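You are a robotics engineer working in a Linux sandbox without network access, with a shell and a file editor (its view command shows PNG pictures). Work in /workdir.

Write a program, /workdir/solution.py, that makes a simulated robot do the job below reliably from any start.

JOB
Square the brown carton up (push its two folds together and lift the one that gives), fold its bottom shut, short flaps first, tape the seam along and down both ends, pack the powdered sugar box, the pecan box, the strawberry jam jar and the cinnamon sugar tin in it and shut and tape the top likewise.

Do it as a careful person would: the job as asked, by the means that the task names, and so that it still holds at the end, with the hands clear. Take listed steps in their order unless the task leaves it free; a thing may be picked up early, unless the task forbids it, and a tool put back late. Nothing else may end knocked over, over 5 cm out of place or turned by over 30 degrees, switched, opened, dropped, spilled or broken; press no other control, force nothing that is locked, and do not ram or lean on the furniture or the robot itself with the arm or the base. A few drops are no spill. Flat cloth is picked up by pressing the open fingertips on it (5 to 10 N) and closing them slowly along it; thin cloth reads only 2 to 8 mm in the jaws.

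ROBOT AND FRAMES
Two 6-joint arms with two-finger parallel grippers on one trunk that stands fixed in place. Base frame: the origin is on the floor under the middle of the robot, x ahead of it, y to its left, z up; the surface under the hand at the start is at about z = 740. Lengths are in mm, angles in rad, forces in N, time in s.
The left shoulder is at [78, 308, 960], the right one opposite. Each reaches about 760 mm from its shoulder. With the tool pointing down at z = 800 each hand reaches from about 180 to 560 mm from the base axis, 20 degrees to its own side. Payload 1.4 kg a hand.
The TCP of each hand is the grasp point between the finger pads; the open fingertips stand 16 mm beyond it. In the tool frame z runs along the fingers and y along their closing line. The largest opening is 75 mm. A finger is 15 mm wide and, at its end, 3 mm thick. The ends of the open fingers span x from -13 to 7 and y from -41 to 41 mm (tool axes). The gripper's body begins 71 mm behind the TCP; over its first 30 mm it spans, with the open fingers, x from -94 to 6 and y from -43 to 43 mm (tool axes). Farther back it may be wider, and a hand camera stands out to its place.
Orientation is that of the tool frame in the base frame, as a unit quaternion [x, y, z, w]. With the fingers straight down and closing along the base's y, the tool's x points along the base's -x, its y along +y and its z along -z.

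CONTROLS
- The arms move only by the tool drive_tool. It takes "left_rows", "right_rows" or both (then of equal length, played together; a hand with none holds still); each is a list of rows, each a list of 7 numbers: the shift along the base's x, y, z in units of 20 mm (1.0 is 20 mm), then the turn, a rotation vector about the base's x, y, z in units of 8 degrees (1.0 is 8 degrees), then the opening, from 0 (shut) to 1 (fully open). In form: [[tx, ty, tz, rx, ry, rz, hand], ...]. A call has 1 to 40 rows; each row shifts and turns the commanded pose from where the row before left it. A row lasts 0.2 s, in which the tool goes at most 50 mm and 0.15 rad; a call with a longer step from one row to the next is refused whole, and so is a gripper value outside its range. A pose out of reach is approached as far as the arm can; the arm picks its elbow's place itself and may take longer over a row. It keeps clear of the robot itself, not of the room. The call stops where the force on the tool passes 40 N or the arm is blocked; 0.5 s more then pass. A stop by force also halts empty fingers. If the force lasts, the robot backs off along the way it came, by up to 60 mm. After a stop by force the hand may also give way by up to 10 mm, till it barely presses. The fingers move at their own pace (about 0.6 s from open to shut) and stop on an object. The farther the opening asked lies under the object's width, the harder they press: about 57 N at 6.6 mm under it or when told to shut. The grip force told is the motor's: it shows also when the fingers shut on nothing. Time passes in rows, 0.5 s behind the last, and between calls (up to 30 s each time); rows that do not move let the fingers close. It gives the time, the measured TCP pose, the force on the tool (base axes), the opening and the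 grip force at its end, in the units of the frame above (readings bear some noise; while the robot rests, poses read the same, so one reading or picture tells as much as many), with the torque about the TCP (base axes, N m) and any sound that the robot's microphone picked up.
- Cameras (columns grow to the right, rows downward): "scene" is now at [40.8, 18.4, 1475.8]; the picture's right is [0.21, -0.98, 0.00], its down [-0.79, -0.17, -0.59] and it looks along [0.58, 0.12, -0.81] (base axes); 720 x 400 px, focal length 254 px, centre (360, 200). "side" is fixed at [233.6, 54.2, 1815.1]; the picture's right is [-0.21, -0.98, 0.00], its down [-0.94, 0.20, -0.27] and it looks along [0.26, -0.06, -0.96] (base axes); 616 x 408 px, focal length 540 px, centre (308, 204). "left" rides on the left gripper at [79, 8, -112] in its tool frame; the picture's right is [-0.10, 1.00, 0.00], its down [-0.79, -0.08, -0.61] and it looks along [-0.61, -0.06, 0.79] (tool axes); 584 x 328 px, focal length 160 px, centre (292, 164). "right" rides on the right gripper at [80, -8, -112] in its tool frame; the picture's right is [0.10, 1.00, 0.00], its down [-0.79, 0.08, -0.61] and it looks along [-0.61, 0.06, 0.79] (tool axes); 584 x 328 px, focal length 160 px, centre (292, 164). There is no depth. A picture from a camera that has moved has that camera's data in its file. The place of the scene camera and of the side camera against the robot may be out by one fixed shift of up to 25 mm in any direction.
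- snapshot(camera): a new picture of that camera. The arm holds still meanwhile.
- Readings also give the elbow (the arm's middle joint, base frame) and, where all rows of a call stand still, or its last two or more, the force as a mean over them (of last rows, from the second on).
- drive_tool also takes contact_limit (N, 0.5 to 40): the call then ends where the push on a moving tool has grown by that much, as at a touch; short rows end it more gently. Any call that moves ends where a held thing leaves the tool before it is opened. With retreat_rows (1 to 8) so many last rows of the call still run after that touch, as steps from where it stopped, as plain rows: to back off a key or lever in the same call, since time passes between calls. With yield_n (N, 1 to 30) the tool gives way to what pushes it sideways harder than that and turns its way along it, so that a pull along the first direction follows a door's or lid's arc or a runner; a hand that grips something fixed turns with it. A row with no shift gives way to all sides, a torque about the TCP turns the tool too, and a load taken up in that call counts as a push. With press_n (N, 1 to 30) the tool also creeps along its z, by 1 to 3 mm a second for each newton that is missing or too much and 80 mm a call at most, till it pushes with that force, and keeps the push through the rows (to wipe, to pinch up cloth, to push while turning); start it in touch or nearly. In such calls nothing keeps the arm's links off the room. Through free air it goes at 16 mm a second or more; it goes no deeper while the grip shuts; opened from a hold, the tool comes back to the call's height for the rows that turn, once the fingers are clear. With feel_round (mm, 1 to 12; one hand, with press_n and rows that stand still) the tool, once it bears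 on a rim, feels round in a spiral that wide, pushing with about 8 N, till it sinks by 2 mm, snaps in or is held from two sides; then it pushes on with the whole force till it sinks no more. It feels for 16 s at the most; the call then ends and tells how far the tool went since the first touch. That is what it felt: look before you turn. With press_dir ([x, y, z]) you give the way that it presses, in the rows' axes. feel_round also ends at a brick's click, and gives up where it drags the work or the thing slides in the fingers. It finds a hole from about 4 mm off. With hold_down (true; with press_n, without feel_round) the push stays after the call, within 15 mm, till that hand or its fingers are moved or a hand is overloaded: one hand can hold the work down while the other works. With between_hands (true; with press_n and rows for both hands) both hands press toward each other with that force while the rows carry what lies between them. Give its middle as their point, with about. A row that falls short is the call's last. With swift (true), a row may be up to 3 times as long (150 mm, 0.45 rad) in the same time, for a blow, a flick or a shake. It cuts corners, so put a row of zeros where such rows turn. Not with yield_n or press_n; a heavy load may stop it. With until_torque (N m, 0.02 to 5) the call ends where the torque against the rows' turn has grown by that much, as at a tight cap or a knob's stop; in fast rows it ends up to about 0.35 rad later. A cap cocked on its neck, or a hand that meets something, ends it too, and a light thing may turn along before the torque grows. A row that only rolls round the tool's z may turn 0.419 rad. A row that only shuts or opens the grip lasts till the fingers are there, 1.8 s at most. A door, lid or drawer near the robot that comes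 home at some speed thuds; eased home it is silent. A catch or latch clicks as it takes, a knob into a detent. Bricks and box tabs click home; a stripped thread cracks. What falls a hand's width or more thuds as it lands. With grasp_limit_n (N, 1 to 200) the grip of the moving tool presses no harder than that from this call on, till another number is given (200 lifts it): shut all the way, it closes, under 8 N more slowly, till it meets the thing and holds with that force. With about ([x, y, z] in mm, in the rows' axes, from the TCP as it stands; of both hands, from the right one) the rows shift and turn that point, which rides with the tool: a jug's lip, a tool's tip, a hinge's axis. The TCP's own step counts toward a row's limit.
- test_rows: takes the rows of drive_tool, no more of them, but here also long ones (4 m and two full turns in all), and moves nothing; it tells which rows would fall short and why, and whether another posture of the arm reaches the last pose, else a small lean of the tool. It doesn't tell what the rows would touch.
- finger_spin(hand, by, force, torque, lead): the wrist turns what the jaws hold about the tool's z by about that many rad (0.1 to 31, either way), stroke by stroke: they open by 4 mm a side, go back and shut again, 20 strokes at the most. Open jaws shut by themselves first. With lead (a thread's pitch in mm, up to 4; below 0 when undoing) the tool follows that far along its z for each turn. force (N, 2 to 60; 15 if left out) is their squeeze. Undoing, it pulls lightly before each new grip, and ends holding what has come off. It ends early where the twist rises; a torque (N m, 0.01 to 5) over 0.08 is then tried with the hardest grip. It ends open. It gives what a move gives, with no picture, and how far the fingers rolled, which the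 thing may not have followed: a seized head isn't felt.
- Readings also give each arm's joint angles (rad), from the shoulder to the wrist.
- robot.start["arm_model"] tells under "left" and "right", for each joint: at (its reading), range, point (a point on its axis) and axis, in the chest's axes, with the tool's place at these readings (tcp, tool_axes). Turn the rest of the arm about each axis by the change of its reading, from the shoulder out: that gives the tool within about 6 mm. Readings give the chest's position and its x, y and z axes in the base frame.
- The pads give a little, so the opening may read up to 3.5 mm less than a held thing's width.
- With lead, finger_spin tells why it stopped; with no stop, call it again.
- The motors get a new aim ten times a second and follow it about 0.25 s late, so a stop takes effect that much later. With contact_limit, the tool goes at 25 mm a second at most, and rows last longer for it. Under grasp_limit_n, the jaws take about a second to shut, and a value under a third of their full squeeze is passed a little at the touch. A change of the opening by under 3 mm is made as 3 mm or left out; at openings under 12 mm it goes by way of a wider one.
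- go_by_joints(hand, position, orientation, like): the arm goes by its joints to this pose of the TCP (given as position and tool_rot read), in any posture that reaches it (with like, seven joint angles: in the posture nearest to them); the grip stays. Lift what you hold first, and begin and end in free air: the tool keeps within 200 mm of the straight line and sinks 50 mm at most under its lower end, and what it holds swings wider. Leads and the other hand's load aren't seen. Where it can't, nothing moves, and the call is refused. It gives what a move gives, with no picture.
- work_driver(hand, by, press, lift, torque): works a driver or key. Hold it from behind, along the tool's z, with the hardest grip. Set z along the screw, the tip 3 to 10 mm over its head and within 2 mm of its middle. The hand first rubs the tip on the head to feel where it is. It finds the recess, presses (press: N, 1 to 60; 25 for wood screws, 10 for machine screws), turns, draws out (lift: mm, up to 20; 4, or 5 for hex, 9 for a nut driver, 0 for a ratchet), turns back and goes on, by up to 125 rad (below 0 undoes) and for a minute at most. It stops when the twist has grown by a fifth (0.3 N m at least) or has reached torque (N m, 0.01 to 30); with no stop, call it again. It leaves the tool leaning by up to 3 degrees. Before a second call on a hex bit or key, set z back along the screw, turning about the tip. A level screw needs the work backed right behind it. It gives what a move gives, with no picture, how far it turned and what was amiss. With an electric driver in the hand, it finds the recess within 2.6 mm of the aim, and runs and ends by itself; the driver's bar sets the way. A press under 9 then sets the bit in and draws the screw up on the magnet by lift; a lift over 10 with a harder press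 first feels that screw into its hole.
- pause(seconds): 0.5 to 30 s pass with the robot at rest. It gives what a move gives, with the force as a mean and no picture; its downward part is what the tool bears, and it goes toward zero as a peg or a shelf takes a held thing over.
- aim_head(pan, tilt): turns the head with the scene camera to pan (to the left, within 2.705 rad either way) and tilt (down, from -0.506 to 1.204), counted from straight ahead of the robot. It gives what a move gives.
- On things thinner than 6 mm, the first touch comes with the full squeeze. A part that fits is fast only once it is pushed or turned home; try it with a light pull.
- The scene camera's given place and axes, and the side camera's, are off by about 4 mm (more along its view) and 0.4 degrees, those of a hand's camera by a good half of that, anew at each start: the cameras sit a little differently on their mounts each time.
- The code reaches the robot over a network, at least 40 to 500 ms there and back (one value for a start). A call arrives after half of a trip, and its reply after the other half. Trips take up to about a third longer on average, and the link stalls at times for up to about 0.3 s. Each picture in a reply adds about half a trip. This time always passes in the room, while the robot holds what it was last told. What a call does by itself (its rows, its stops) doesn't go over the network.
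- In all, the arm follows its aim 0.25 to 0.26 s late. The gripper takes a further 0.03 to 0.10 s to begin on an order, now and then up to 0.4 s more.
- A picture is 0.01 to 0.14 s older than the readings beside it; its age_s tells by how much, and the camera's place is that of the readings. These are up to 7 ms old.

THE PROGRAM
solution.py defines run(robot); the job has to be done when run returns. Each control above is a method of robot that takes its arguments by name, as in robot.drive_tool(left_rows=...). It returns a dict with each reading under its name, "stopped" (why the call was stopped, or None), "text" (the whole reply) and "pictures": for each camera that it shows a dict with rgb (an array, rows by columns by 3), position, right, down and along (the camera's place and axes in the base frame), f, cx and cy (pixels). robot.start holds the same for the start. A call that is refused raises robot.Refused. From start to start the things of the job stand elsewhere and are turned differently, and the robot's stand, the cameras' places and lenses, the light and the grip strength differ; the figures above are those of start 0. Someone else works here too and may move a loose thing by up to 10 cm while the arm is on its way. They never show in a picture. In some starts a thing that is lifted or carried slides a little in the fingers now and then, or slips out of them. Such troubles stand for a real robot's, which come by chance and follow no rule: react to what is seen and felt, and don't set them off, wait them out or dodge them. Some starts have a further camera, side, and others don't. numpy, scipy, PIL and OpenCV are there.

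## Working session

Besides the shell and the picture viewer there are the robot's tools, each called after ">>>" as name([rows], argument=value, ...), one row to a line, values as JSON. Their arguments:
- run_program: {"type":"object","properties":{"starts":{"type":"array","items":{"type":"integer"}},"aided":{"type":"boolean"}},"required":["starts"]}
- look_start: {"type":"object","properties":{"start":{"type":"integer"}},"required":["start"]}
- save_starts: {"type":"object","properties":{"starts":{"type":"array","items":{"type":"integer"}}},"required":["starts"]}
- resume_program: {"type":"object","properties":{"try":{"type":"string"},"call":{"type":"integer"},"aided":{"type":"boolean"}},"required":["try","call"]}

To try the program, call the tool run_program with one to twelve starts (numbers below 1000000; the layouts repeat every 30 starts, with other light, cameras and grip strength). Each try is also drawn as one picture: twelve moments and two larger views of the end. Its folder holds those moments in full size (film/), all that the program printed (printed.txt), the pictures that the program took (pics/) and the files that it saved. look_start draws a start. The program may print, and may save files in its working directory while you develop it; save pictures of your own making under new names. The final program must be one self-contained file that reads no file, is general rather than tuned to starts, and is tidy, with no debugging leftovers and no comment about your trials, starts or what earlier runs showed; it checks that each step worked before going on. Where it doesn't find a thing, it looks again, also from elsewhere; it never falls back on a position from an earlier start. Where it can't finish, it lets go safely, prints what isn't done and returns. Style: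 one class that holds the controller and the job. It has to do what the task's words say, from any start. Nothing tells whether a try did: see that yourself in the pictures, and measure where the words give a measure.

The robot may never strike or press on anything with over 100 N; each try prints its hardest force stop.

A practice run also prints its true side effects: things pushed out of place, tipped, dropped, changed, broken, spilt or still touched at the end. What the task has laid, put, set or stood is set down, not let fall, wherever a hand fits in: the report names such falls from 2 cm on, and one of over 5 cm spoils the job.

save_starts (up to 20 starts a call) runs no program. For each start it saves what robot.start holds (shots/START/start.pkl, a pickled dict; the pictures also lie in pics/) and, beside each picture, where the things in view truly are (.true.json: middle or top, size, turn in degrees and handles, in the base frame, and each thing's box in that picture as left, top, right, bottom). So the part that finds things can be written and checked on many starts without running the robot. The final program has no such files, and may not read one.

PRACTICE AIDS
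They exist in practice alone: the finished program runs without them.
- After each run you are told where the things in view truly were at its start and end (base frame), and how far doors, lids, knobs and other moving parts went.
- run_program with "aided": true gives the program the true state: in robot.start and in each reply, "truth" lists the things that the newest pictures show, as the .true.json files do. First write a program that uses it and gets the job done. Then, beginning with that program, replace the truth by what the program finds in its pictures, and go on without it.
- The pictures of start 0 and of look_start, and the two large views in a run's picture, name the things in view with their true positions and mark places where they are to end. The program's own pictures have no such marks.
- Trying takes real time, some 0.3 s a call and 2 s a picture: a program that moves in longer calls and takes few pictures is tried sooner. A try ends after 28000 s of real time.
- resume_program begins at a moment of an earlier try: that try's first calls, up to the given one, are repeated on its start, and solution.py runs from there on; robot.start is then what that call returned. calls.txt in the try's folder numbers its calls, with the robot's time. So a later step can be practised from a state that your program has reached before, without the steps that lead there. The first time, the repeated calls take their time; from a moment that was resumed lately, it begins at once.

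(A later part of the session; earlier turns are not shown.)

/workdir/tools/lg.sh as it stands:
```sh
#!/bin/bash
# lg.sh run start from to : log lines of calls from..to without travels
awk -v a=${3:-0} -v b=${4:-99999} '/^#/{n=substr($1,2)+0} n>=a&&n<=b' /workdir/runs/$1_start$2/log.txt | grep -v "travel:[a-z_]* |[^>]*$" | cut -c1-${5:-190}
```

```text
truly, at the end (base frame, mm): brown carton middle [485.0, -194.0, 797.0], turned -60.0 degrees; powdered sugar box middle [412.0, -283.0, 765.0], turned 30.0 degrees; brown carton inside top [423.0, -230.0, 748.0], turned -60.0 degrees; pecan box middle [364.0, -205.0, 763.0], turned -148.0 degrees; strawberry jam jar middle [461.0, -255.0, 769.0], turned 18.0 degrees; cinnamon sugar tin middle [417.0, -180.0, 767.0], turned -100.0 degrees; brown carton back top flap middle [388.0, -243.0, 853.0], turned to 89.8 degrees (shut 90.0, open 0.0); brown carton right top flap middle [455.0, -284.0, 849.0], turned to 89.7 degrees (shut 90.0, open 0.0); yellow napkin middle [436.0, 499.0, 764.0], its own corners [[403.0, 529.0, 741.0], [424.0, 381.0, 745.0], [465.0, 525.0, 799.0], [444.0, 623.0, 729.0]], 22% lying open; brown carton back wall middle [357.0, -261.0, 797.0], turned to 87.7 degrees (shut 90.0, open 0.0); brown carton right wall middle [472.0, -316.0, 797.0], turned to 92.3 degrees (shut 90.0, open 0.0); brown carton front top flap middle [454.0, -212.0, 853.0], turned to 89.9 degrees (shut 90.0, open 0.0); brown carton left top flap middle [387.0, -171.0, 849.0], turned to 89.7 degrees (shut 90.0, open 0.0); red tape gun middle [447.0, -617.0, 769.0], turned 13.0 degrees; brown carton back bottom flap middle [388.0, -243.0, 742.0], turned to 89.9 degrees (shut 90.0, open 0.0); brown carton left wall middle [370.0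, -139.0, 797.0], turned to 92.3 degrees (shut 90.0, open 0.0)
truly, parts that move: brown carton front bottom flap turns from 90 (shut) to 0 (open) degrees: 0 at the start, -3.6 to 90.4 on the way, 89.9 at the end; brown carton left bottom flap turns from 90 (shut) to 0 (open) degrees: 0 at the start, 0 to 154.8 on the way, 89.7 at the end; brown carton left wall turns from 90 (shut) to 0 (open) degrees: 2 at the start, 2 to 135 on the way, 92.3 at the end; brown carton back bottom flap turns from 90 (shut) to 0 (open) degrees: 0 at the start, -3.9 to 90.4 on the way, 89.9 at the end; brown carton back wall turns from 90 (shut) to 0 (open) degrees: 178 at the start, 45 to 178 on the way, 87.7 at the end; brown carton left top flap turns from 90 (shut) to 0 (open) degrees: 0 at the start, -0.3 to 147.6 on the way, 89.7 at the end; brown carton front top flap turns from 90 (shut) to 0 (open) degrees: 0 at the start, -2 to 90.4 on the way, 89.9 at the end; brown carton back top flap turns from 90 (shut) to 0 (open) degrees: 0 at the start, -3 to 90.4 on the way, 89.8 at the end
Trouble with "lay the tape gun ready": stopped in row 4 (right hand): the held thing left the tool
Trouble with "tape the top": stopped in row 6 (right hand): the held thing left the tool
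The carton is packed, and taped at both ends.
fith@0 meha@6 lata@22! fica@34 fita@35 lata@37 sqca@59 stca@95 fosh@124 fosh@140 folo@156 tabo@265 tabo@307 tabo@440 tuca@461 path@482 path@511 path@531 path@551 path@575 path@597 fosh@622 fosh@640 folo@676 tato@747 tato@787! fica@914 fita@915 tato@917 puta@938 end@959 real 2128s cpu 136 | c 421,-228,57 yaw -60 th 88

start 154: the simulator could not run this start; take another

start 155: the program ran to its end; ended at 1937 s after 841 calls; force stops 0; side effects: none; picture: runs/122_start155/film.png
truly, at the start (base frame, mm): brown carton middle [489.0, -123.0, 742.0], turned -111.0 degrees; powdered sugar box middle [556.0, 156.0, 762.0], turned 120.0 degrees; brown carton inside top [442.0, -106.0, 813.0], turned -111.0 degrees; pecan box middle [508.0, 239.0, 760.0], turned 120.0 degrees; strawberry jam jar middle [471.0, 106.0, 766.0], turned 120.0 degrees; cinnamon sugar tin middle [423.0, 189.0, 764.0], turned 120.0 degrees; brown carton front bottom flap middle [403.0, -91.0, 742.0], turned to 0.0 degrees (shut 90.0, open 0.0); yellow napkin middle [486.0, 549.0, 764.0], its own corners [[453.0, 579.0, 741.0], [474.0, 431.0, 745.0], [515.0, 575.0, 799.0], [494.0, 673.0, 729.0]], 22% lying open; brown carton back bottom flap middle [354.0, -222.0, 751.0], turned to 0.0 degrees (shut 90.0, open 0.0); brown carton left bottom flap middle [418.0, -64.0, 748.0], turned to 0.0 degrees (shut 90.0, open 0.0); brown carton left wall middle [499.0, -95.0, 748.0], turned to 2.0 degrees (shut 90.0, open 0.0); brown carton back wall middle [440.0, -254.0, 751.0], turned to 178.0 degrees (shut 90.0, open 0.0); brown carton left top flap middle [581.0, -126.0, 748.0], turned to 0.0 degrees (shut 90.0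, open 0.0); brown carton front top flap middle [575.0, -155.0, 742.0], turned to 0.0 degrees (shut 90.0, open 0.0); brown carton back top flap middle [525.0, -286.0, 751.0], turned to 0.0 degrees (shut 90.0, open 0.0); toppings tray middle [490.0, 173.0, 746.0], turned 120.0 degrees
truly, at the end (base frame, mm): brown carton middle [342.0, -219.0, 843.0], turned 24.0 degrees; powdered sugar box middle [556.0, 156.0, 762.0], turned 120.0 degrees; brown carton inside top [428.0, -236.0, 847.0], turned 24.0 degrees; pecan box middle [508.0, 239.0, 760.0], turned 120.0 degrees; strawberry jam jar middle [471.0, 106.0, 766.0], turned 120.0 degrees; cinnamon sugar tin middle [423.0, 189.0, 764.0], turned 120.0 degrees; brown carton front bottom flap middle [398.0, -284.0, 844.0], turned to 42.7 degrees (shut 90.0, open 0.0); brown carton left bottom flap middle [425.0, -240.0, 910.0], turned to 88.4 degrees (shut 90.0, open 0.0); brown carton left wall middle [404.0, -192.0, 945.0], turned to 87.3 degrees (shut 90.0, open 0.0); brown carton back bottom flap middle [479.0, -243.0, 842.0], turned to 52.4 degrees (shut 90.0, open 0.0); red tape gun middle [472.0, -577.0, 769.0], turned 20.0 degrees; yellow napkin middle [486.0, 549.0, 764.0], its own corners [[453.0, 579.0, 741.0], [474.0, 431.0, 745.0], [515.0, 575.0, 799.0], [494.0, 673.0, 729.0]], 22% lying open; brown carton right bottom flap middle [434.0, -236.0, 777.0], turned to 88.7 degrees (shut 90.0, open 0.0); brown carton left top flap middle [368.0, -112.0, 946.0], turned to -1.3 degrees (shut 90.0, open 0.0); brown carton front top flap middle [305.0, -136.0, 843.0], turned to -0.6 degrees (shut 90.0, open 0.0); brown carton back wall middle [474.0, -161.0, 844.0], turned to 92.7 degrees (shut 90.0, open 0.0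)
truly, parts that move: brown carton front bottom flap turns from 90 (shut) to 0 (open) degrees: 0 at the start, -1.5 to 84.4 on the way, 42.7 at the end; brown carton back bottom flap turns from 90 (shut) to 0 (open) degrees: 0 at the start, -4.3 to 90.4 on the way, 52.4 at the end; brown carton left bottom flap turns from 90 (shut) to 0 (open) degrees: 0 at the start, -0.2 to 157.5 on the way, 88.4 at the end; brown carton left wall turns from 90 (shut) to 0 (open) degrees: 2 at the start, 2 to 135 on the way, 87.3 at the end; brown carton back wall turns from 90 (shut) to 0 (open) degrees: 178 at the start, 45 to 178 on the way, 92.7 at the end; brown carton left top flap turns from 90 (shut) to 0 (open) degrees: 0 at the start, -1.6 to 6.5 on the way, -1.3 at the end; brown carton front top flap turns from 90 (shut) to 0 (open) degrees: 0 at the start, -1.9 to 1.4 on the way, -0.6 at the end; brown carton back top flap turns from 90 (shut) to 0 (open) degrees: 0 at the start, 0 to 3.2 on the way, 1 at the end
Trouble with "fold the long bottom flaps": the right fingers are not on both long flaps
Trouble with "tape the bottom": the carton does not show as it should
Trouble with "tape the bottom": the carton does not show as it should
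Trouble with "tape the bottom": the carton does not show as it should
Trouble with "tape the bottom": the carton does not show as it should
Trouble with "tape the bottom": the carton does not show as it should
Trouble with "tape the bottom": the carton does not show as it should
Trouble with "tape the bottom": the carton does not show as it should
Trouble with "tape the bottom": the carton does not show as it should
Trouble with "tape the bottom": the carton does not show as it should
Trouble with "tape the bottom": the roller has slipped off the end wall
Not done: tape the bottom; turn the carton over; pack the things; tape the top; put the tape gun back
fith@0 meha@6 sqca@22 stca@99 fosh@123 fosh@140 folo@155! fica@200 tabo@201! fica@260 tabo@261! fica@322 tabo@323! fica@378 tabo@379! fica@436 tabo@437! fica@494 tabo@495! fica@561 tabo@562! fica@624 tabo@625! fica@690 tabo@691! fica@752 tabo@753! fica@815 puta@816 end@841 real 2243s cpu 369 | c 408,-190,103 yaw -158 th 87 up[-100,0,5] bB=52 fB=43 lB=88

start 157: the program ran to its end; ended at 2282 s after 954 calls; force stops 0; side effects: none; picture: runs/122_start157/film.png
truly, at the start (base frame, mm): powdered sugar box middle [538.0, 199.0, 762.0], turned 151.0 degrees; brown carton inside top [481.0, -85.0, 813.0], turned -92.0 degrees; pecan box middle [454.0, 244.0, 760.0], turned 151.0 degrees; strawberry jam jar middle [491.0, 112.0, 766.0], turned 151.0 degrees; cinnamon sugar tin middle [407.0, 158.0, 764.0], turned 151.0 degrees; toppings tray middle [473.0, 179.0, 746.0], turned 151.0 degrees; brown carton front bottom flap middle [439.0, -83.0, 742.0], turned to 0.0 degrees (shut 90.0, open 0.0); brown carton left bottom flap middle [444.0, -53.0, 748.0], turned to 0.0 degrees (shut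 90.0, open 0.0); brown carton back bottom flap middle [433.0, -223.0, 751.0], turned to 0.0 degrees (shut 90.0, open 0.0); brown carton left wall middle [531.0, -57.0, 748.0], turned to 2.0 degrees (shut 90.0, open 0.0); brown carton back wall middle [524.0, -227.0, 751.0], turned to 178.0 degrees (shut 90.0, open 0.0); brown carton left top flap middle [619.0, -60.0, 748.0], turned to 0.0 degrees (shut 90.0, open 0.0); brown carton front top flap middle [621.0, -91.0, 742.0], turned to 0.0 degrees (shut 90.0, open 0.0); brown carton back top flap middle [616.0, -230.0, 751.0], turned to 0.0 degrees (shut 90.0, open 0.0)
truly, at the end (base frame, mm): brown carton middle [487.0, -199.0, 798.0], turned -57.0 degrees; powdered sugar box middle [420.0, -299.0, 765.0], turned -149.0 degrees; brown carton inside top [427.0, -238.0, 748.0], turned -57.0 degrees; pecan box middle [369.0, -219.0, 763.0], turned 36.0 degrees; strawberry jam jar middle [464.0, -263.0, 769.0], turned -126.0 degrees; cinnamon sugar tin middle [420.0, -188.0, 767.0], turned 13.0 degrees; brown carton back top flap middle [394.0, -254.0, 853.0], turned to 89.5 degrees (shut 90.0, open 0.0); brown carton right top flap middle [463.0, -291.0, 849.0], turned to 89.7 degrees (shut 90.0, open 0.0); brown carton back wall middle [364.0, -273.0, 797.0], turned to 87.9 degrees (shut 90.0, open 0.0); brown carton right wall middle [481.0, -321.0, 797.0], turned to 92.1 degrees (shut 90.0, open 0.0); brown carton front top flap middle [457.0, -218.0, 853.0], turned to 89.9 degrees (shut 90.0, open 0.0); brown carton left top flap middle [388.0, -182.0, 849.0], turned to 89.7 degrees (shut 90.0, open 0.0); red tape gun middle [524.0, -485.0, 769.0], turned 13.0 degrees; brown carton back bottom flap middle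 [394.0, -254.0, 742.0], turned to 89.9 degrees (shut 90.0, open 0.0); brown carton left wall middle [369.0, -151.0, 797.0], turned to 92.1 degrees (shut 90.0, open 0.0); yellow napkin middle [536.0, 599.0, 764.0], its own corners [[503.0, 629.0, 741.0], [524.0, 481.0, 745.0], [565.0, 625.0, 799.0], [544.0, 723.0, 729.0]], 22% lying open
truly, parts that move: brown carton front bottom flap turns from 90 (shut) to 0 (open) degrees: 0 at the start, -1.8 to 90.4 on the way, 89.9 at the end; brown carton left bottom flap turns from 90 (shut) to 0 (open) degrees: 0 at the start, 0 to 156.9 on the way, 89.7 at the end; brown carton back bottom flap turns from 90 (shut) to 0 (open) degrees: 0 at the start, -5.3 to 90.4 on the way, 89.9 at the end; brown carton left wall turns from 90 (shut) to 0 (open) degrees: 2 at the start, 2 to 135 on the way, 92.1 at the end; brown carton back wall turns from 90 (shut) to 0 (open) degrees: 178 at the start, 45 to 178 on the way, 87.9 at the end; brown carton left top flap turns from 90 (shut) to 0 (open) degrees: 0 at the start, -1.7 to 147.1 on the way, 89.7 at the end; brown carton front top flap turns from 90 (shut) to 0 (open) degrees: 0 at the start, -1.4 to 90.4 on the way, 89.9 at the end; brown carton back top flap turns from 90 (shut) to 0 (open) degrees: 0 at the start, -3 to 90.3 on the way, 89.5 at the end
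Trouble with "tape the top": stopped in row 9 (right hand): the held thing left the tool
The carton is packed, and taped at both ends.
fith@0 meha@6 lata@25 sqca@42 stca@106 fosh@130 fosh@146 folo@161 tabo@230 tabo@300 tabo@403 tuca@422 path@445 path@464 path@490 path@506 path@531 path@553 path@582 path@604 fosh@631 fosh@648 folo@665 tato@743 tato@788! fica@871 fita@872 tato@874 tato@926 puta@930 end@954 real 2165s cpu 140 | c 425,-236,57 yaw -57 th 88

start 158: the program ran to its end; ended at 1950 s after 973 calls; force stops 0; side effects: none; picture: runs/122_start158/film.png
truly, at the start (base frame, mm): brown carton middle [556.0, -266.0, 742.0], turned -108.0 degrees; powdered sugar box middle [485.0, 123.0, 762.0], turned -108.0 degrees; brown carton inside top [509.0, -250.0, 813.0], turned -108.0 degrees; pecan box middle [455.0, 32.0, 760.0], turned -108.0 degrees; strawberry jam jar middle [578.0, 93.0, 766.0], turned -108.0 degrees; cinnamon sugar tin middle [548.0, 2.0, 764.0], turned -108.0 degrees; brown carton back bottom flap middle [426.0, -370.0, 751.0], turned to 0.0 degrees (shut 90.0, open 0.0); yellow napkin middle [486.0, 499.0, 764.0], its own corners [[453.0, 529.0, 741.0], [474.0, 381.0, 745.0], [515.0, 525.0, 799.0], [494.0, 623.0, 729.0]], 22% lying open; brown carton front bottom flap middle [469.0, -237.0, 742.0], turned to 0.0 degrees (shut 90.0, open 0.0); brown carton right bottom flap middle [420.0, -400.0, 744.0], turned to -0.0 degrees (shut 90.0, open 0.0); brown carton left bottom flap middle [482.0, -210.0, 748.0], turned to 0.0 degrees (shut 90.0, open 0.0); brown carton back wall middle [513.0, -399.0, 751.0], turned to 178.0 degrees (shut 90.0, open 0.0); brown carton left wall middle [565.0, -237.0, 748.0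], turned to 2.0 degrees (shut 90.0, open 0.0); brown carton back top flap middle [600.0, -427.0, 751.0], turned to 0.0 degrees (shut 90.0, open 0.0); brown carton front top flap middle [643.0, -294.0, 742.0], turned to 0.0 degrees (shut 90.0, open 0.0); brown carton left top flap middle [649.0, -264.0, 748.0], turned to 0.0 degrees (shut 90.0, open 0.0)
truly, at the end (base frame, mm): brown carton middle [489.0, -195.0, 797.0], turned -63.0 degrees; powdered sugar box middle [415.0, -291.0, 765.0], turned 25.0 degrees; brown carton inside top [425.0, -229.0, 748.0], turned -63.0 degrees; pecan box middle [369.0, -204.0, 763.0], turned 30.0 degrees; strawberry jam jar middle [457.0, -255.0, 769.0], turned -113.0 degrees; cinnamon sugar tin middle [420.0, -180.0, 767.0], turned 64.0 degrees; brown carton right top flap middle [456.0, -285.0, 849.0], turned to 89.7 degrees (shut 90.0, open 0.0); brown carton back top flap middle [391.0, -241.0, 853.0], turned to 89.9 degrees (shut 90.0, open 0.0); brown carton back wall middle [359.0, -257.0, 797.0], turned to 88.1 degrees (shut 90.0, open 0.0); brown carton right wall middle [471.0, -317.0, 797.0], turned to 91.9 degrees (shut 90.0, open 0.0); yellow napkin middle [486.0, 499.0, 764.0], its own corners [[453.0, 529.0, 741.0], [474.0, 381.0, 745.0], [515.0, 525.0, 799.0], [494.0, 623.0, 729.0]], 22% lying open; brown carton front top flap middle [457.0, -212.0, 853.0], turned to 90.0 degrees (shut 90.0, open 0.0); brown carton left top flap middle [392.0, -168.0, 849.0], turned to 89.7 degrees (shut 90.0, open 0.0); brown carton back bottom flap middle [391.0, -241.0, 742.0], turned to 90.0 degrees (shut 90.0, open 0.0); red tape gun middle [504.0, -639.0, 769.0], turned -5.0 degrees; brown carton front bottom flap middle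 [457.0, -212.0, 742.0], turned to 90.0 degrees (shut 90.0, open 0.0)
truly, parts that move: brown carton back bottom flap turns from 90 (shut) to 0 (open) degrees: 0 at the start, -2.8 to 90.4 on the way, 90 at the end; brown carton front bottom flap turns from 90 (shut) to 0 (open) degrees: 0 at the start, -1.5 to 90.4 on the way, 90 at the end; brown carton right bottom flap turns from 90 (shut) to 0 (open) degrees: -0 at the start, -1.3 to 156.4 on the way, 89.7 at the end; brown carton left bottom flap turns from 90 (shut) to 0 (open) degrees: 0 at the start, 0 to 157.8 on the way, 89.7 at the end; brown carton back wall turns from 90 (shut) to 0 (open) degrees: 178 at the start, 45 to 178 on the way, 88.1 at the end; brown carton left wall turns from 90 (shut) to 0 (open) degrees: 2 at the start, 2 to 135 on the way, 91.9 at the end; brown carton back top flap turns from 90 (shut) to 0 (open) degrees: 0 at the start, -4.8 to 90.4 on the way, 89.9 at the end; brown carton front top flap turns from 90 (shut) to 0 (open) degrees: 0 at the start, -1.3 to 90.4 on the way, 90 at the end
Trouble with "pack the things": the pecan box has been moved
The carton is packed, and taped at both ends.
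fith@0 meha@6 lata@25 sqca@47 stca@101 fosh@132 fosh@148 folo@162 tabo@252 tabo@292 tabo@394 tuca@398 path@418 path@463 path@489 path@514! fica@522 path@523 path@543 path@571 path@596 path@625 path@648 fosh@675 fosh@692 folo@708 tato@787 tato@832 tato@928 puta@950 end@973 real 1988s cpu 138 | c 424,-226,57 yaw -63 th 88

start 160: the program ran to its end; ended at 1802 s after 910 calls; force stops 0; side effects: none; picture: runs/122_start160/film.png
truly, at the start (base frame, mm): brown carton middle [451.0, -147.0, 742.0], turned -108.0 degrees; powdered sugar box middle [366.0, 246.0, 762.0], turned -118.0 degrees; brown carton inside top [404.0, -132.0, 813.0], turned -108.0 degrees; pecan box middle [321.0, 162.0, 760.0], turned -118.0 degrees; strawberry jam jar middle [453.0, 200.0, 766.0], turned -118.0 degrees; cinnamon sugar tin middle [407.0, 115.0, 764.0], turned -118.0 degrees; brown carton front bottom flap middle [364.0, -119.0, 742.0], turned to 0.0 degrees (shut 90.0, open 0.0); brown carton left bottom flap middle [377.0, -91.0, 748.0], turned to 0.0 degrees (shut 90.0, open 0.0); brown carton back bottom flap middle [321.0, -252.0, 751.0], turned to 0.0 degrees (shut 90.0, open 0.0); brown carton left wall middle [460.0, -119.0, 748.0], turned to 2.0 degrees (shut 90.0, open 0.0); brown carton back wall middle [408.0, -280.0, 751.0], turned to 178.0 degrees (shut 90.0, open 0.0); yellow napkin middle [436.0, 549.0, 764.0], its own corners [[403.0, 579.0, 741.0], [424.0, 431.0, 745.0], [465.0, 575.0, 799.0], [444.0, 673.0, 729.0]], 22% lying open; brown carton left top flap middle [544.0, -146.0, 748.0], turned to 0.0 degrees (shut 90.0, open 0.0); brown carton front top flap middle [538.0, -176.0, 742.0], turned to 0.0 degrees (shut 90.0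, open 0.0); brown carton back top flap middle [494.0, -309.0, 751.0], turned to 0.0 degrees (shut 90.0, open 0.0); toppings tray middle [386.0, 181.0, 746.0], turned -118.0 degrees
truly, at the end (base frame, mm): brown carton middle [484.0, -186.0, 797.0], turned -57.0 degrees; powdered sugar box middle [413.0, -288.0, 765.0], turned 35.0 degrees; pecan box middle [356.0, -200.0, 763.0], turned -145.0 degrees; strawberry jam jar middle [458.0, -245.0, 769.0], turned -75.0 degrees; cinnamon sugar tin middle [411.0, -178.0, 767.0], turned 103.0 degrees; brown carton back top flap middle [390.0, -240.0, 853.0], turned to 89.7 degrees (shut 90.0, open 0.0); brown carton right top flap middle [459.0, -278.0, 849.0], turned to 89.7 degrees (shut 90.0, open 0.0); brown carton back wall middle [360.0, -259.0, 797.0], turned to 87.7 degrees (shut 90.0, open 0.0); brown carton right wall middle [477.0, -308.0, 797.0], turned to 92.3 degrees (shut 90.0, open 0.0); yellow napkin middle [436.0, 549.0, 764.0], its own corners [[403.0, 579.0, 741.0], [424.0, 431.0, 745.0], [465.0, 575.0, 799.0], [444.0, 673.0, 729.0]], 22% lying open; brown carton front top flap middle [454.0, -206.0, 853.0], turned to 89.7 degrees (shut 90.0, open 0.0); red tape gun middle [452.0, -590.0, 769.0], turned -3.0 degrees; brown carton left top flap middle [385.0, -168.0, 849.0], turned to 89.7 degrees (shut 90.0, open 0.0); brown carton back bottom flap middle [390.0, -240.0, 742.0], turned to 90.0 degrees (shut 90.0, open 0.0); brown carton left wall middle [367.0, -137.0, 797.0], turned to 92.3 degrees (shut 90.0, open 0.0); toppings tray middle [386.0, 181.0, 746.0], turned -118.0 degrees
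truly, parts that move: brown carton front bottom flap turns from 90 (shut) to 0 (open) degrees: 0 at the start, -1.5 to 90.4 on the way, 90 at the end; brown carton left bottom flap turns from 90 (shut) to 0 (open) degrees: 0 at the start, 0 to 158.4 on the way, 89.7 at the end; brown carton back bottom flap turns from 90 (shut) to 0 (open) degrees: 0 at the start, -1.8 to 90.4 on the way, 90 at the end; brown carton left wall turns from 90 (shut) to 0 (open) degrees: 2 at the start, 2 to 135 on the way, 92.3 at the end; brown carton back wall turns from 90 (shut) to 0 (open) degrees: 178 at the start, 45 to 178 on the way, 87.7 at the end; brown carton left top flap turns from 90 (shut) to 0 (open) degrees: 0 at the start, -1.3 to 150 on the way, 89.7 at the end; brown carton front top flap turns from 90 (shut) to 0 (open) degrees: 0 at the start, -1.2 to 90.4 on the way, 89.7 at the end; brown carton back top flap turns from 90 (shut) to 0 (open) degrees: 0 at the start, -7.2 to 90.4 on the way, 89.7 at the end
Trouble with "pack the things": the pecan box has been moved
Trouble with "put the tape gun back": the tape gun is not where it was
The carton is packed, and taped at both ends.
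fith@0 meha@6 lata@22 sqca@38 stca@63 fosh@85 fosh@100 folo@115 tabo@196 tabo@234 tabo@327 tuca@347 path@369 path@387 path@413! fica@426 path@427 path@465 path@492 path@512 path@543 path@562 fosh@588 fosh@605 folo@621 tato@695 tato@768 tato@871 puta@875! fica@882 fita@883 puta@885 end@910 real 1931s cpu 134 | c 422,-223,57 yaw -57 th 88

start 161: the program ran to its end; ended at 1779 s after 923 calls; force stops 0; side effects: none; picture: runs/122_start161/film.png
truly, at the start (base frame, mm): brown carton middle [445.0, -210.0, 742.0], turned -90.0 degrees; powdered sugar box middle [616.0, 90.0, 762.0], turned 97.0 degrees; brown carton inside top [395.0, -210.0, 813.0], turned -90.0 degrees; pecan box middle [604.0, 186.0, 760.0], turned 97.0 degrees; strawberry jam jar middle [518.0, 78.0, 766.0], turned 97.0 degrees; cinnamon sugar tin middle [506.0, 173.0, 764.0], turned 97.0 degrees; brown carton left bottom flap middle [358.0, -180.0, 748.0], turned to 0.0 degrees (shut 90.0, open 0.0); brown carton front bottom flap middle [354.0, -210.0, 742.0], turned to 0.0 degrees (shut 90.0, open 0.0); brown carton left wall middle [445.0, -180.0, 748.0], turned to 2.0 degrees (shut 90.0, open 0.0); brown carton back bottom flap middle [354.0, -350.0, 751.0], turned to 0.0 degrees (shut 90.0, open 0.0); brown carton back wall middle [445.0, -350.0, 751.0], turned to 178.0 degrees (shut 90.0, open 0.0); brown carton left top flap middle [532.0, -180.0, 748.0], turned to 0.0 degrees (shut 90.0, open 0.0); yellow napkin middle [486.0, 549.0, 764.0], its own corners [[453.0, 579.0, 741.0], [474.0, 431.0, 745.0], [515.0, 575.0, 799.0], [494.0, 673.0, 729.0]], 22% lying open; brown carton front top flap middle [536.0, -210.0, 742.0], turned to 0.0 degrees (shut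 90.0, open 0.0); brown carton back top flap middle [536.0, -350.0, 751.0], turned to 0.0 degrees (shut 90.0, open 0.0); red tape gun middle [495.0, -545.0, 769.0], turned 5.0 degrees
truly, at the end (base frame, mm): brown carton middle [482.0, -182.0, 797.0], turned -57.0 degrees; powdered sugar box middle [414.0, -279.0, 765.0], turned 32.0 degrees; brown carton inside top [422.0, -222.0, 748.0], turned -57.0 degrees; pecan box middle [364.0, -203.0, 763.0], turned -144.0 degrees; strawberry jam jar middle [457.0, -241.0, 769.0], turned 98.0 degrees; cinnamon sugar tin middle [413.0, -174.0, 767.0], turned 36.0 degrees; brown carton back top flap middle [388.0, -236.0, 853.0], turned to 90.0 degrees (shut 90.0, open 0.0); brown carton right top flap middle [458.0, -274.0, 849.0], turned to 89.7 degrees (shut 90.0, open 0.0); brown carton back wall middle [359.0, -256.0, 797.0], turned to 87.6 degrees (shut 90.0, open 0.0); brown carton right wall middle [476.0, -304.0, 797.0], turned to 92.4 degrees (shut 90.0, open 0.0); brown carton front top flap middle [452.0, -202.0, 853.0], turned to 90.0 degrees (shut 90.0, open 0.0); yellow napkin middle [486.0, 549.0, 764.0], its own corners [[453.0, 579.0, 741.0], [474.0, 431.0, 745.0], [515.0, 575.0, 799.0], [494.0, 673.0, 729.0]], 22% lying open; brown carton left top flap middle [383.0, -165.0, 849.0], turned to 89.7 degrees (shut 90.0, open 0.0); red tape gun middle [497.0, -548.0, 769.0], turned 5.0 degrees; brown carton back bottom flap middle [388.0, -236.0, 742.0], turned to 90.0 degrees (shut 90.0, open 0.0); brown carton left wall middle [364.0, -134.0, 797.0], turned to 92.4 degrees (shut 90.0, open 0.0)
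truly, parts that move: brown carton left bottom flap turns from 90 (shut) to 0 (open) degrees: 0 at the start, -0.2 to 156 on the way, 89.7 at the end; brown carton front bottom flap turns from 90 (shut) to 0 (open) degrees: 0 at the start, -0.7 to 90.4 on the way, 90 at the end; brown carton left wall turns from 90 (shut) to 0 (open) degrees: 2 at the start, 2 to 135 on the way, 92.4 at the end; brown carton back bottom flap turns from 90 (shut) to 0 (open) degrees: 0 at the start, -4.2 to 90.4 on the way, 90 at the end; brown carton back wall turns from 90 (shut) to 0 (open) degrees: 178 at the start, 45 to 178 on the way, 87.6 at the end; brown carton left top flap turns from 90 (shut) to 0 (open) degrees: 0 at the start, -0.9 to 150.1 on the way, 89.7 at the end; brown carton front top flap turns from 90 (shut) to 0 (open) degrees: 0 at the start, -1 to 90.4 on the way, 90 at the end; brown carton back top flap turns from 90 (shut) to 0 (open) degrees: 0 at the start, -1.6 to 90.4 on the way, 90 at the end
Trouble with "pack the things": the powdered sugar box is not where it was
The carton is packed, and taped at both ends.
fith@0 meha@6 lata@25 sqca@47 stca@87 fosh@117 fosh@133 folo@147 tabo@237 tabo@281 tabo@389 tuca@393 path@416! fica@448 path@449 path@471 path@500 path@521 path@548 path@567 path@594 path@617 fosh@645 fosh@663 folo@680 tato@753 tato@797 tato@892 puta@896 end@923 real 1862s cpu 132 | c 420,-219,57 yaw -57 th 88

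start 163: the simulator could not run this start; take another

start 164: the program ran to its end; ended at 1722 s after 893 calls; force stops 0; side effects: none; picture: runs/122_start164/film.png
truly, at the start (base frame, mm): powdered sugar box middle [308.0, 255.0, 762.0], turned -95.0 degrees; brown carton inside top [361.0, -91.0, 813.0], turned -118.0 degrees; pecan box middle [299.0, 160.0, 760.0], turned -95.0 degrees; strawberry jam jar middle [405.0, 246.0, 766.0], turned -95.0 degrees; cinnamon sugar tin middle [396.0, 151.0, 764.0], turned -95.0 degrees; brown carton front bottom flap middle [324.0, -71.0, 742.0], turned to 0.0 degrees (shut 90.0, open 0.0); brown carton back bottom flap middle [258.0, -195.0, 751.0], turned to 0.0 degrees (shut 90.0, open 0.0); brown carton left bottom flap middle [341.0, -46.0, 748.0], turned to 0.0 degrees (shut 90.0, open 0.0); brown carton back wall middle [339.0, -237.0, 751.0], turned to 178.0 degrees (shut 90.0, open 0.0); brown carton left wall middle [419.0, -87.0, 748.0], turned to 2.0 degrees (shut 90.0, open 0.0); toppings tray middle [351.0, 203.0, 746.0], turned -95.0 degrees; brown carton front top flap middle [485.0, -157.0, 742.0], turned to 0.0 degrees (shut 90.0, open 0.0); brown carton back top flap middle [420.0, -280.0, 751.0], turned to 0.0 degrees (shut 90.0, open 0.0); brown carton left top flap middle [496.0, -128.0, 748.0], turned to 0.0 degrees (shut 90.0, open 0.0); carton leaflet middle [733.0, -132.0, 873.0], turned -93.0 degrees
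truly, at the end (base frame, mm): brown carton middle [500.0, -189.0, 797.0], turned -63.0 degrees; powdered sugar box middle [429.0, -281.0, 765.0], turned 24.0 degrees; pecan box middle [386.0, -200.0, 763.0], turned -154.0 degrees; cinnamon sugar tin middle [433.0, -171.0, 767.0], turned 119.0 degrees; brown carton back top flap middle [404.0, -237.0, 853.0], turned to 89.8 degrees (shut 90.0, open 0.0); brown carton right top flap middle [466.0, -280.0, 849.0], turned to 89.7 degrees (shut 90.0, open 0.0); brown carton back wall middle [372.0, -253.0, 797.0], turned to 89.7 degrees (shut 90.0, open 0.0); red tape gun middle [433.0, -521.0, 769.0], turned -10.0 degrees; brown carton right wall middle [482.0, -312.0, 797.0], turned to 90.3 degrees (shut 90.0, open 0.0); yellow napkin middle [436.0, 599.0, 764.0], its own corners [[403.0, 629.0, 741.0], [424.0, 481.0, 745.0], [465.0, 625.0, 799.0], [444.0, 723.0, 729.0]], 22% lying open; brown carton front top flap middle [469.0, -205.0, 853.0], turned to 90.0 degrees (shut 90.0, open 0.0); brown carton left top flap middle [406.0, -162.0, 849.0], turned to 89.7 degrees (shut 90.0, open 0.0); brown carton back bottom flap middle [404.0, -237.0, 742.0], turned to 90.0 degrees (shut 90.0, open 0.0); toppings tray middle [351.0, 203.0, 746.0], turned -95.0 degrees; brown carton left wall middle [390.0, -130.0, 797.0], turned to 90.3 degrees (shut 90.0, open 0.0); brown carton front bottom flap middle [469.0, -205.0, 742.0], turned to 89.9 degrees (shut 90.0, open 0.0)
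truly, parts that move: brown carton front bottom flap turns from 90 (shut) to 0 (open) degrees: 0 at the start, -1.5 to 90.4 on the way, 89.9 at the end; brown carton back bottom flap turns from 90 (shut) to 0 (open) degrees: 0 at the start, -4.3 to 90.4 on the way, 90 at the end; brown carton left bottom flap turns from 90 (shut) to 0 (open) degrees: 0 at the start, -0.1 to 158.3 on the way, 89.7 at the end; brown carton back wall turns from 90 (shut) to 0 (open) degrees: 178 at the start, 45 to 178 on the way, 89.7 at the end; brown carton left wall turns from 90 (shut) to 0 (open) degrees: 2 at the start, 2 to 135 on the way, 90.3 at the end; brown carton front top flap turns from 90 (shut) to 0 (open) degrees: 0 at the start, -3 to 90.4 on the way, 90 at the end; brown carton back top flap turns from 90 (shut) to 0 (open) degrees: 0 at the start, -1.6 to 90.4 on the way, 89.8 at the end; brown carton left top flap turns from 90 (shut) to 0 (open) degrees: 0 at the start, -0.5 to 148.2 on the way, 89.7 at the end
Trouble with "pack the things": the strawberry jam jar has been moved
The carton is packed, and taped at both ends.
fith@0 meha@6 lata@22 sqca@40 stca@90 fosh@125 fosh@139 folo@153 tabo@240 tabo@283 tabo@375 tuca@379 path@402 path@441 path@468 path@487 path@516! fica@524 path@525 path@544 path@573 path@593 fosh@620 fosh@642 folo@658 tato@731 tato@773 tato@865 puta@869 end@893 real 1825s cpu 137 | c 436,-221,57 yaw -63 th 90
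```

```bash
cd /workdir && tools/lg.sh 122 155 150 262 190 | head -70; python3 tools/pn.py 4 2 280,110,440,260 122_155#160s 178s 186s 194s 201s 215s 240s 261s
```

```text
#150 fold_short:6 r(46,-28,175) e(0,2,-2) F(0,-1,-2) w75 | c 438,-211,126 yaw -64 th 87 lB=84 rB=97
#151 fold_short:11 r(73,-30,131) e(-6,0,4) F(1,0,-3) w24 | c 436,-220,128 yaw -61 th 87 lB=84 rB=157
#152 fold_short:12 r(49,-30,155) e(-2,0,-1) F(0,0,0) w55 | c 437,-227,127 yaw -59 th 87 lB=84 rB=118
#153 fold_short:14 r(56,-30,274) e(-1,0,0) F(0,0,0) w75 | c 438,-227,126 yaw -59 th 87 lB=84 rB=96
  #155 look s65 r57 r(51,-27,276)d(2,-2,2) err(3,1,0,-1) r=103/96
== fold the long bottom flaps 0 (call 155)
  #162 look s65 l74 r57 l(-149,70,235)d(-3,-1,2) r(0,-35,264)d(1,0,1) err(3,1,0,-1) r=104/96
#164 pinch_long:4 l(-87,71,236) e(-2,0,1) F(0,0,0) w44 | c 438,-226,126 yaw -59 th 87 lB=84 rB=96
#165 pinch_flap:1 l(-87,71,235) e(-2,0,1) F(0,0,0) w2 | c 439,-226,126 yaw -59 th 87 lB=84 rB=96
#166 fold_long:4 r(-2,-38,176) e(-2,-3,-3) F(0,0,-2) w75 | c 439,-226,127 yaw -59 th 87 lB=99 rB=100
#167 roll_long:5 l(-87,49,229) e(-2,1,0) F(3,0,-5) w2 | c 439,-226,126 yaw -59 th 87 bB=26 lB=99 rB=101
#168 roll_long:5 l(-88,37,219) e(-3,2,-1) F(4,1,-5) w2 | c 439,-226,126 yaw -59 th 87 bB=44 lB=99 rB=101
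#169 fold_long:6 r(-1,-35,272) e(-1,1,-2) F(0,-1,2) w75 | c 439,-226,126 yaw -59 th 87 bB=45 lB=99 rB=100
#170 roll_long:5 l(-87,23,199) e(-2,1,2) F(2,0,-4) w2 | c 440,-227,126 yaw -59 th 87 bB=74 lB=99 rB=99
  #171 look s62 err(2,1,0,-2) 
#173 fold_long:10 r(76,17,201) e(-1,-3,3) F(0,1,-6) w0 | c 440,-227,126 yaw -59 th 87 bB=76 lB=88 rB=89
#174 leave_long:1 l(-88,26,205) e(-3,3,4) F(4,0,-1) w16 | c 441,-227,127 yaw -59 th 87 bB=77 lB=88 rB=89
#175 leave_long:2 l(-140,24,204) e(0,1,2) F(-1,0,0) w16 | c 440,-226,126 yaw -59 th 88 bB=81 lB=89 rB=89
#176 fold_long:12 r(76,16,186) e(-1,-4,1) F(0,1,-13) w0 | c 441,-225,126 yaw -59 th 88 bB=90 lB=90 rB=90
  #177 look s59 err(3,2,0,-1) r=101/90
  #183 look s59 l78 l(-147,-72,234)d(0,0,0) err(4,2,0,-1) r=100/90
#184 pinch_long:4 l(-86,-70,234) e(-1,2,-1) F(0,0,0) w44 | c 441,-226,126 yaw -59 th 88 bB=90 lB=90 rB=90
#185 pinch_flap:1 l(-86,-71,234) e(-1,1,-1) F(1,0,0) w2 | c 441,-226,126 yaw -59 th 88 bB=90 lB=90 rB=90
#186 roll_long:5 l(-87,-42,224) e(-2,0,-1) F(0,0,-4) w2 | c 443,-224,126 yaw -59 th 88 bB=90 fB=33 lB=90 rB=90 bT=3
#187 roll_long:5 l(-87,-23,197) e(-2,-1,0) F(1,0,-4) w2 | c 443,-225,126 yaw -59 th 88 bB=90 fB=73 lB=90 rB=90
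#188 add_near:4 r(72,23,218) e(-5,-1,-8) F(1,-1,1) w44 | c 442,-225,126 yaw -59 th 88 bB=83 fB=73 lB=89 rB=90
#189 add_near:5 r(81,-18,200) e(4,4,4) F(0,0,-9) w44 | c 441,-225,126 yaw -59 th 88 bB=86 fB=76 lB=89 rB=90
#190 leave_long:1 l(-86,-24,204) e(-1,-2,2) F(3,0,-1) w16 | c 442,-225,126 yaw -60 th 87 bB=86 fB=77 lB=92 rB=90
#191 leave_long:2 l(-140,-20,205) e(0,3,3) F(1,-1,0) w16 | c 427,-200,130 yaw -60 th 92 up[-4,-100,0] bB=68 fB=83 lB=89 rB=90
#192 add_near:7 r(58,0,195) e(-19,0,15) F(2,1,-21) w44 | c 427,-200,129 yaw -60 th 93 up[-3,-100,0] bB=69 fB=84 lB=91 rB=90
#193 add_near:8 l(-89,-1,234) e(1,-1,4) F(1,0,-1) w30 | c 413,-196,108 yaw -64 th 90 up[-100,6,0] bB=52 fB=48 lB=87 rB=87
#194 fold_longs:8 l(-60,1,210) e(0,1,3) F(1,0,-1) w30 | c 406,-181,104 yaw -153 th 90 bB=52 fB=48 lB=87 rB=87
  #196 look s48 l41 l(14,0,210)d(0,0,0) err(-12,82,-88,-3) WRONG SHAPE 
!! TROUBLE the right fingers are not on both long flaps
#197 let_go:withdraw r(163,-34,234) e(-2,1,-3) F(0,-1,2) w44 | c 406,-181,104 yaw -153 th 90 bB=52 fB=48 lB=87 rB=87
#198 let_go:withdraw l(-61,-2,288) e(-1,2,2) F(1,0,-1) w30 | c 406,-181,104 yaw -153 th 90 bB=52 fB=48 lB=87 rB=87
== find the carton again 0 (call 200)
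  #201 look s50 err(-12,84,-73,-1) WRONG SHAPE 
== tape the bottom 0 (call 201)
  #208 look s46 l59 r39 l(-120,8,162)d(4,3,2) r(135,4,151)d(0,0,0) err(-15,81,-89,-2) WRONG SHAPE 
  #215 look s48 l67 r36 l(-132,1,158)d(2,3,0) r(125,-2,149)d(0,0,0) err(-13,81,88,-2) WRONG SHAPE 
#216 bring_to_spot:8 l(-106,0,157) e(-2,1,-1) F(1,0,0) w0 r(105,1,150) e(1,1,0) F(0,0,0) w0 | c 403,-169,104 yaw -40 th 90 bB=52 fB=48 lB=87 rB=87
#217 bring_to_spot:9 l(-100,2,167) e(4,2,9) F(2,0,0) w0 r(90,-3,151) e(-14,-3,0) F(-2,0,1) w0 | c 397,-160,104 yaw -67 th 90 bB=52 fB=48 lB=87 rB=87
#218 bring_to_spot:10 l(-33,-3,166) e(2,2,8) F(3,0,0) w0 r(156,-10,150) e(-17,-5,-1) F(-2,0,2) w0 | c 424,-219,104 yaw -79 th 90 bB=52 fB=48 lB=87 rB=87
  #219 look s48 err(-23,80,20,0) WRONG SHAPE 
#220 bring_to_spot:19 l(-33,2,164) e(1,0,6) F(5,0,-1) w0 r(155,-11,151) e(-19,-2,1) F(-1,0,1) w0 | c 440,-249,104 yaw -44 th 90 bB=52 fB=48 lB=87 rB=87
  #221 look s47 err(-25,-63,-12,0) WRONG SHAPE 
#222 let_go:bring_to_spot l(-108,2,177) e(0,1,2) F(1,0,-1) w0 r(154,-44,202) e(0,0,1) F(0,0,0) w0 | c 437,-248,103 yaw -156 th 90 bB=52 fB=48 lB=87 rB=87
  #223 look s52 err(-24,80,-86,0) WRONG SHAPE 
  #227 look s45 r45 r(195,54,163)d(0,0,0) err(-21,79,82,-3) WRONG SHAPE 
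   tape scene {} ............
   tape scene {'end': -1} ...
   tape right {'end': 1} .#.
  #229 look_at tape  r79/71 d(1,-1,0) (1,-4,0)
#230 take_gun:8 r(334,-186,67) e(-2,0,-2) F(0,-1,1) w75 | c 437,-248,104 yaw -144 th 90 bB=52 fB=48 lB=87 rB=87
  #232 look_at tape  r79/64 d(2,-2,1) (1,-3,0)
#233 take_gun:11 r(339,-184,29) e(0,1,0) F(0,0,1) w75 | c 437,-248,104 yaw -144 th 90 bB=52 fB=48 lB=87 rB=87
#234 take_gun:15 r(341,-183,29) e(1,1,0) F(0,-1,1) w22 | c 437,-248,104 yaw -144 th 90 bB=52 fB=48 lB=87 rB=87
#235 take_gun:23 r(325,-187,-23) e(0,2,3) F(0,0,0) w22 R(-31,371,154) | c 437,-248,104 yaw -144 th 90 bB=52 fB=48 lB=87 rB=87
  #237 hold (-2,-2,-1) (1,0,-2)
  #244 look s49 l65 r(142,0,-16)d(1,-1,0) l(-149,1,155)d(-2,1,-2) R(-65,124,164) err(-20,79,84,-1) WRONG SHAPE 
#246 roll_end:4 l(-112,2,157) e(-1,2,0) F(3,0,-2) w0 r(124,3,-17) e(2,3,1) F(0,-1,0) w22 R(122,63,161) | c 430,-237,105 yaw -53 th 90 bB=52 lB=87
  #247 look s51 r(139,1,-19)d(-1,-1,-1) R(122,63,161) err(-23,81,-9,1) WRONG SHAPE 
#248 roll_end:6 l(-104,1,159) e(0,1,3) F(0,0,0) w0 r(121,1,-17) e(6,2,1) F(-1,0,-1) w22 R(134,1,163) | c 421,-221,104 yaw -26 th 90 bB=52 lB=87
#249 roll_end:7 l(-91,1,180) e(13,1,24) F(3,0,-1) w0 r(74,-9,-17) e(-41,-9,1) F(-3,-1,1) w22 R(92,-55,164) | c 417,-210,111 yaw -75 th 88 up[-99,15,3] 
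!! TROUBLE the carton does not show as it should
#251 let_go:withdraw r(79,-9,51) e(5,0,-2) F(0,0,0) w22 R(35,113,232) | c 412,-209,115 yaw -97 th 87 up[-97,20,10] bB=54 lB=88
#252 let_go:withdraw l(-181,1,238) e(-2,-1,2) F(1,0,0) w0 R(-78,106,232) | c 403,-186,103 yaw -156 th 87 up[-100,0,5] bB=52 fB=44 lB=88
#255 set_gun:5 r(375,-188,-148) e(0,1,1) F(0,0,0) w22 R(-115,468,27) | c 404,-186,104 yaw -157 th 87 up[-100,0,5] bB=52 fB=44 lB=88
#256 set_gun:7 r(379,-188,-154) e(4,1,5) F(0,0,0) w22 R(-117,474,24) | c 404,-186,104 yaw -157 th 87 up[-100,0,5] bB=52 fB=44 lB=88
```

```bash
cd /workdir && sed -n '/def press_both/,$p' src/e_flaps.py; sed -n '/def other_shapes/,/def carried/p' src/c_things.py; sed -n '/def glances/,/def survey/p' src/c_things.py; grep -n "taped" src/*.py
```

```text
    def press_both(self):
        """Folds whichever long flap is still upright, and presses both down from where they spring back to."""
        for side, name in ((1, 'far'), (-1, 'near')):
            if self.carton.flaps[name] < LEANING:
                self.fold_long(side)
                self.let_go(left=self.along(-20, 0, 50), right=UP * 70)
                self.look(flaps=[name])
        self.line_up(right=self.presser(0, 72, 0, 72, 0))
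        self.go(4, rows=3, right=[self.presser(0, up, press, grip, 0) for up, press, grip in
                                  ((38, 0, 72), (26, 5, 66), (14, 10, 54), (-5, 16, 44))])
        self.carton.flaps.update(near=88, far=88)
        self.travel('left', self.keeper(45, back=30))

    def fold_longs(self):
        """Folds both long flaps, the right hand holding each in turn, and leaves the left one on both."""
        if max(self.carton.flaps['near'], self.carton.flaps['far']) < LEANING:
            self.fold_long(1)
            self.add_near()
        else:
            self.press_both()
        self.carton = changed(self.carton, flaps=dict(SHUT), taped=True)
        self.go(12, left=self.keeper(22))
        self.look('left')
        if self.place_of('right')[2] > self.carton.hinge + 20 or abs(self.place_of('right')[1]) > 16:
            raise Trouble('the right fingers are not on both long flaps')
        self.go(5, left=self.keeper(0))
        self.go(rows=5, left=self.keeper(0, 7.2), right=self.presser(0, -5, 0, 44, 0))
        self.go(12, right=[self.presser(0, 25, 0, 44, 0), self.presser(0, 55, 0, 44, x=125)])

    def shut_flaps(self):
        """Folds the long flaps, and tacks them with tape while the left hand keeps them down."""
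        self.return_gun()
        self.centre_open()
        self.fold_longs()
        self.roll_seam(20)
        self.let_go(left=self.along(-60, 0, 60))
        self.look_at_flaps()
        if not self.carton.taped:
            raise Trouble('the long flaps have sprung open')
    def other_shapes(self):
        """How else the carton may lie or stand at this point of the job."""
        def shape(hinge, flaps, under):
            return changed(self.carton, hinge=hinge, shear=88, flaps=flaps, under=under, taped=flaps is SHUT)

        if any(thing.done for thing in self.things):
            return []
        if not self.sealed:
            return [shape(0, STRAIGHT, STRAIGHT), shape(HINGE_INVERTED, STRAIGHT, STRAIGHT)]
        return [shape(0, STRAIGHT, SHUT), shape(HINGE_UPRIGHT, STRAIGHT, SHUT), shape(HINGE_INVERTED, SHUT, STRAIGHT)]

    def look(self, *hands, flaps=(), shears=(), anyhow=False, loose=False, least=.5):
        """Measures the carton, and these hands against it.

        It may have other angles at these flaps, have one of these shears, or lie anyhow.
        """
        cameras = ['scene', *(hand for hand in hands if hand != self.gun.held)]
        views, old = [self.picture(camera) for camera in cameras], self.carton
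        fit = max((self.track(views[0], changed(old, shear=shear), shift, loose)
                   for shear, shift in product((old.shear, *shears), (8, 30))), key=lambda fit: fit.score)
        if flaps:
            fit = self.track(views[0], self.swing_flaps(views[0], fit.carton, flaps), 8, loose)
        if fit.share < (.6 if anyhow else .52):
            other = self.find_carton(views[0], [fit.carton, *self.other_shapes() * anyhow], old.foot, 140)
            fit = other if other.share > .5 and other.score > fit.score + 3 else fit
        if fit.share < .42 and fit.points > 40:
            raise Trouble('the carton does not show as it should')
        carton = fit.carton
        if carton.taped:
            carton.yaw = old.yaw + wrap(carton.yaw - old.yaw, 180)
        values, _ = self.measure(views, lambda values: self.carton_plates(carton, values),
                                 self.carton_values(carton), self.carton_spread(carton, 4, loose), BROWN, least)
        self.carton, self.views = self.carton_from(carton, values), dict(zip(cameras, views))
        if self.gun.held in hands:
            self.sight_roller(views[0])

    def look_at_flaps(self, **how):
        """Looks at the standing carton with no hand on it: long flaps that stay down are held by tape."""
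        self.look(flaps=('near', 'far'), **how)
        flaps = self.carton.flaps
        taped = flaps['near'] + flaps['far'] > 140
        self.carton = changed(self.carton, taped=taped, flaps=dict(SHUT) if taped else flaps)

    def carried(self, w, old):
    def glances(self):
        """Pictures of the table with the head turned the usual way, then other ways."""
        for turn in GLANCES:
            self.face_work(turn)
            yield self.picture('scene')

    def find_again(self):
        """Looks for the carton, however it may lie now."""
        self.face_work(GLANCES[(self.lost - 1) % 3])
        if self.carton.hinge:
            self.look_at_flaps(shears=() if self.sealed or self.folded else (55, 70, 85), anyhow=True)
        else:
            self.look(shears=(FLAT, 20, 35, 50, 65, 78, 88), anyhow=True)
        self.face_work()
        self.lost = 0

    def survey(self):
src/c_things.py:30:        flaps = [.5 if flat or carton.taped else 4 if carton.hinge else 2] * 4
src/c_things.py:70:            return changed(self.carton, hinge=hinge, shear=88, flaps=flaps, under=under, taped=flaps is SHUT)
src/c_things.py:95:        if carton.taped:
src/c_things.py:107:        taped = flaps['near'] + flaps['far'] > 140
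src/c_things.py:108:        self.carton = changed(self.carton, taped=taped, flaps=dict(SHUT) if taped else flaps)
src/c_things.py:283:        flat = Record(foot=ZERO, yaw=-90, shear=FLAT, hinge=0, flaps=STRAIGHT, under=STRAIGHT, taped=False)
src/e_flaps.py:147:        self.carton = changed(self.carton, flaps=dict(SHUT), taped=True)
src/e_flaps.py:164:        if not self.carton.taped:
src/f_tape.py:192:        """Tapes what is bare on the right; when all is taped there, first turns the carton half round.
src/f_tape.py:194:        The right half shows best; the left one is taken as taped once it has twice been turned away so.
src/g_flip.py:97:        self.carton = changed(self.carton, hinge=HINGE_UPRIGHT, flaps=STRAIGHT, under=SHUT, taped=False)
src/z_main.py:42:                    (f'fold the long {name} flaps', lambda: self.sealed > end or self.carton.taped, self.shut_flaps, 5),
src/z_main.py:87:        print('The carton is packed, and taped at both ends.')
```

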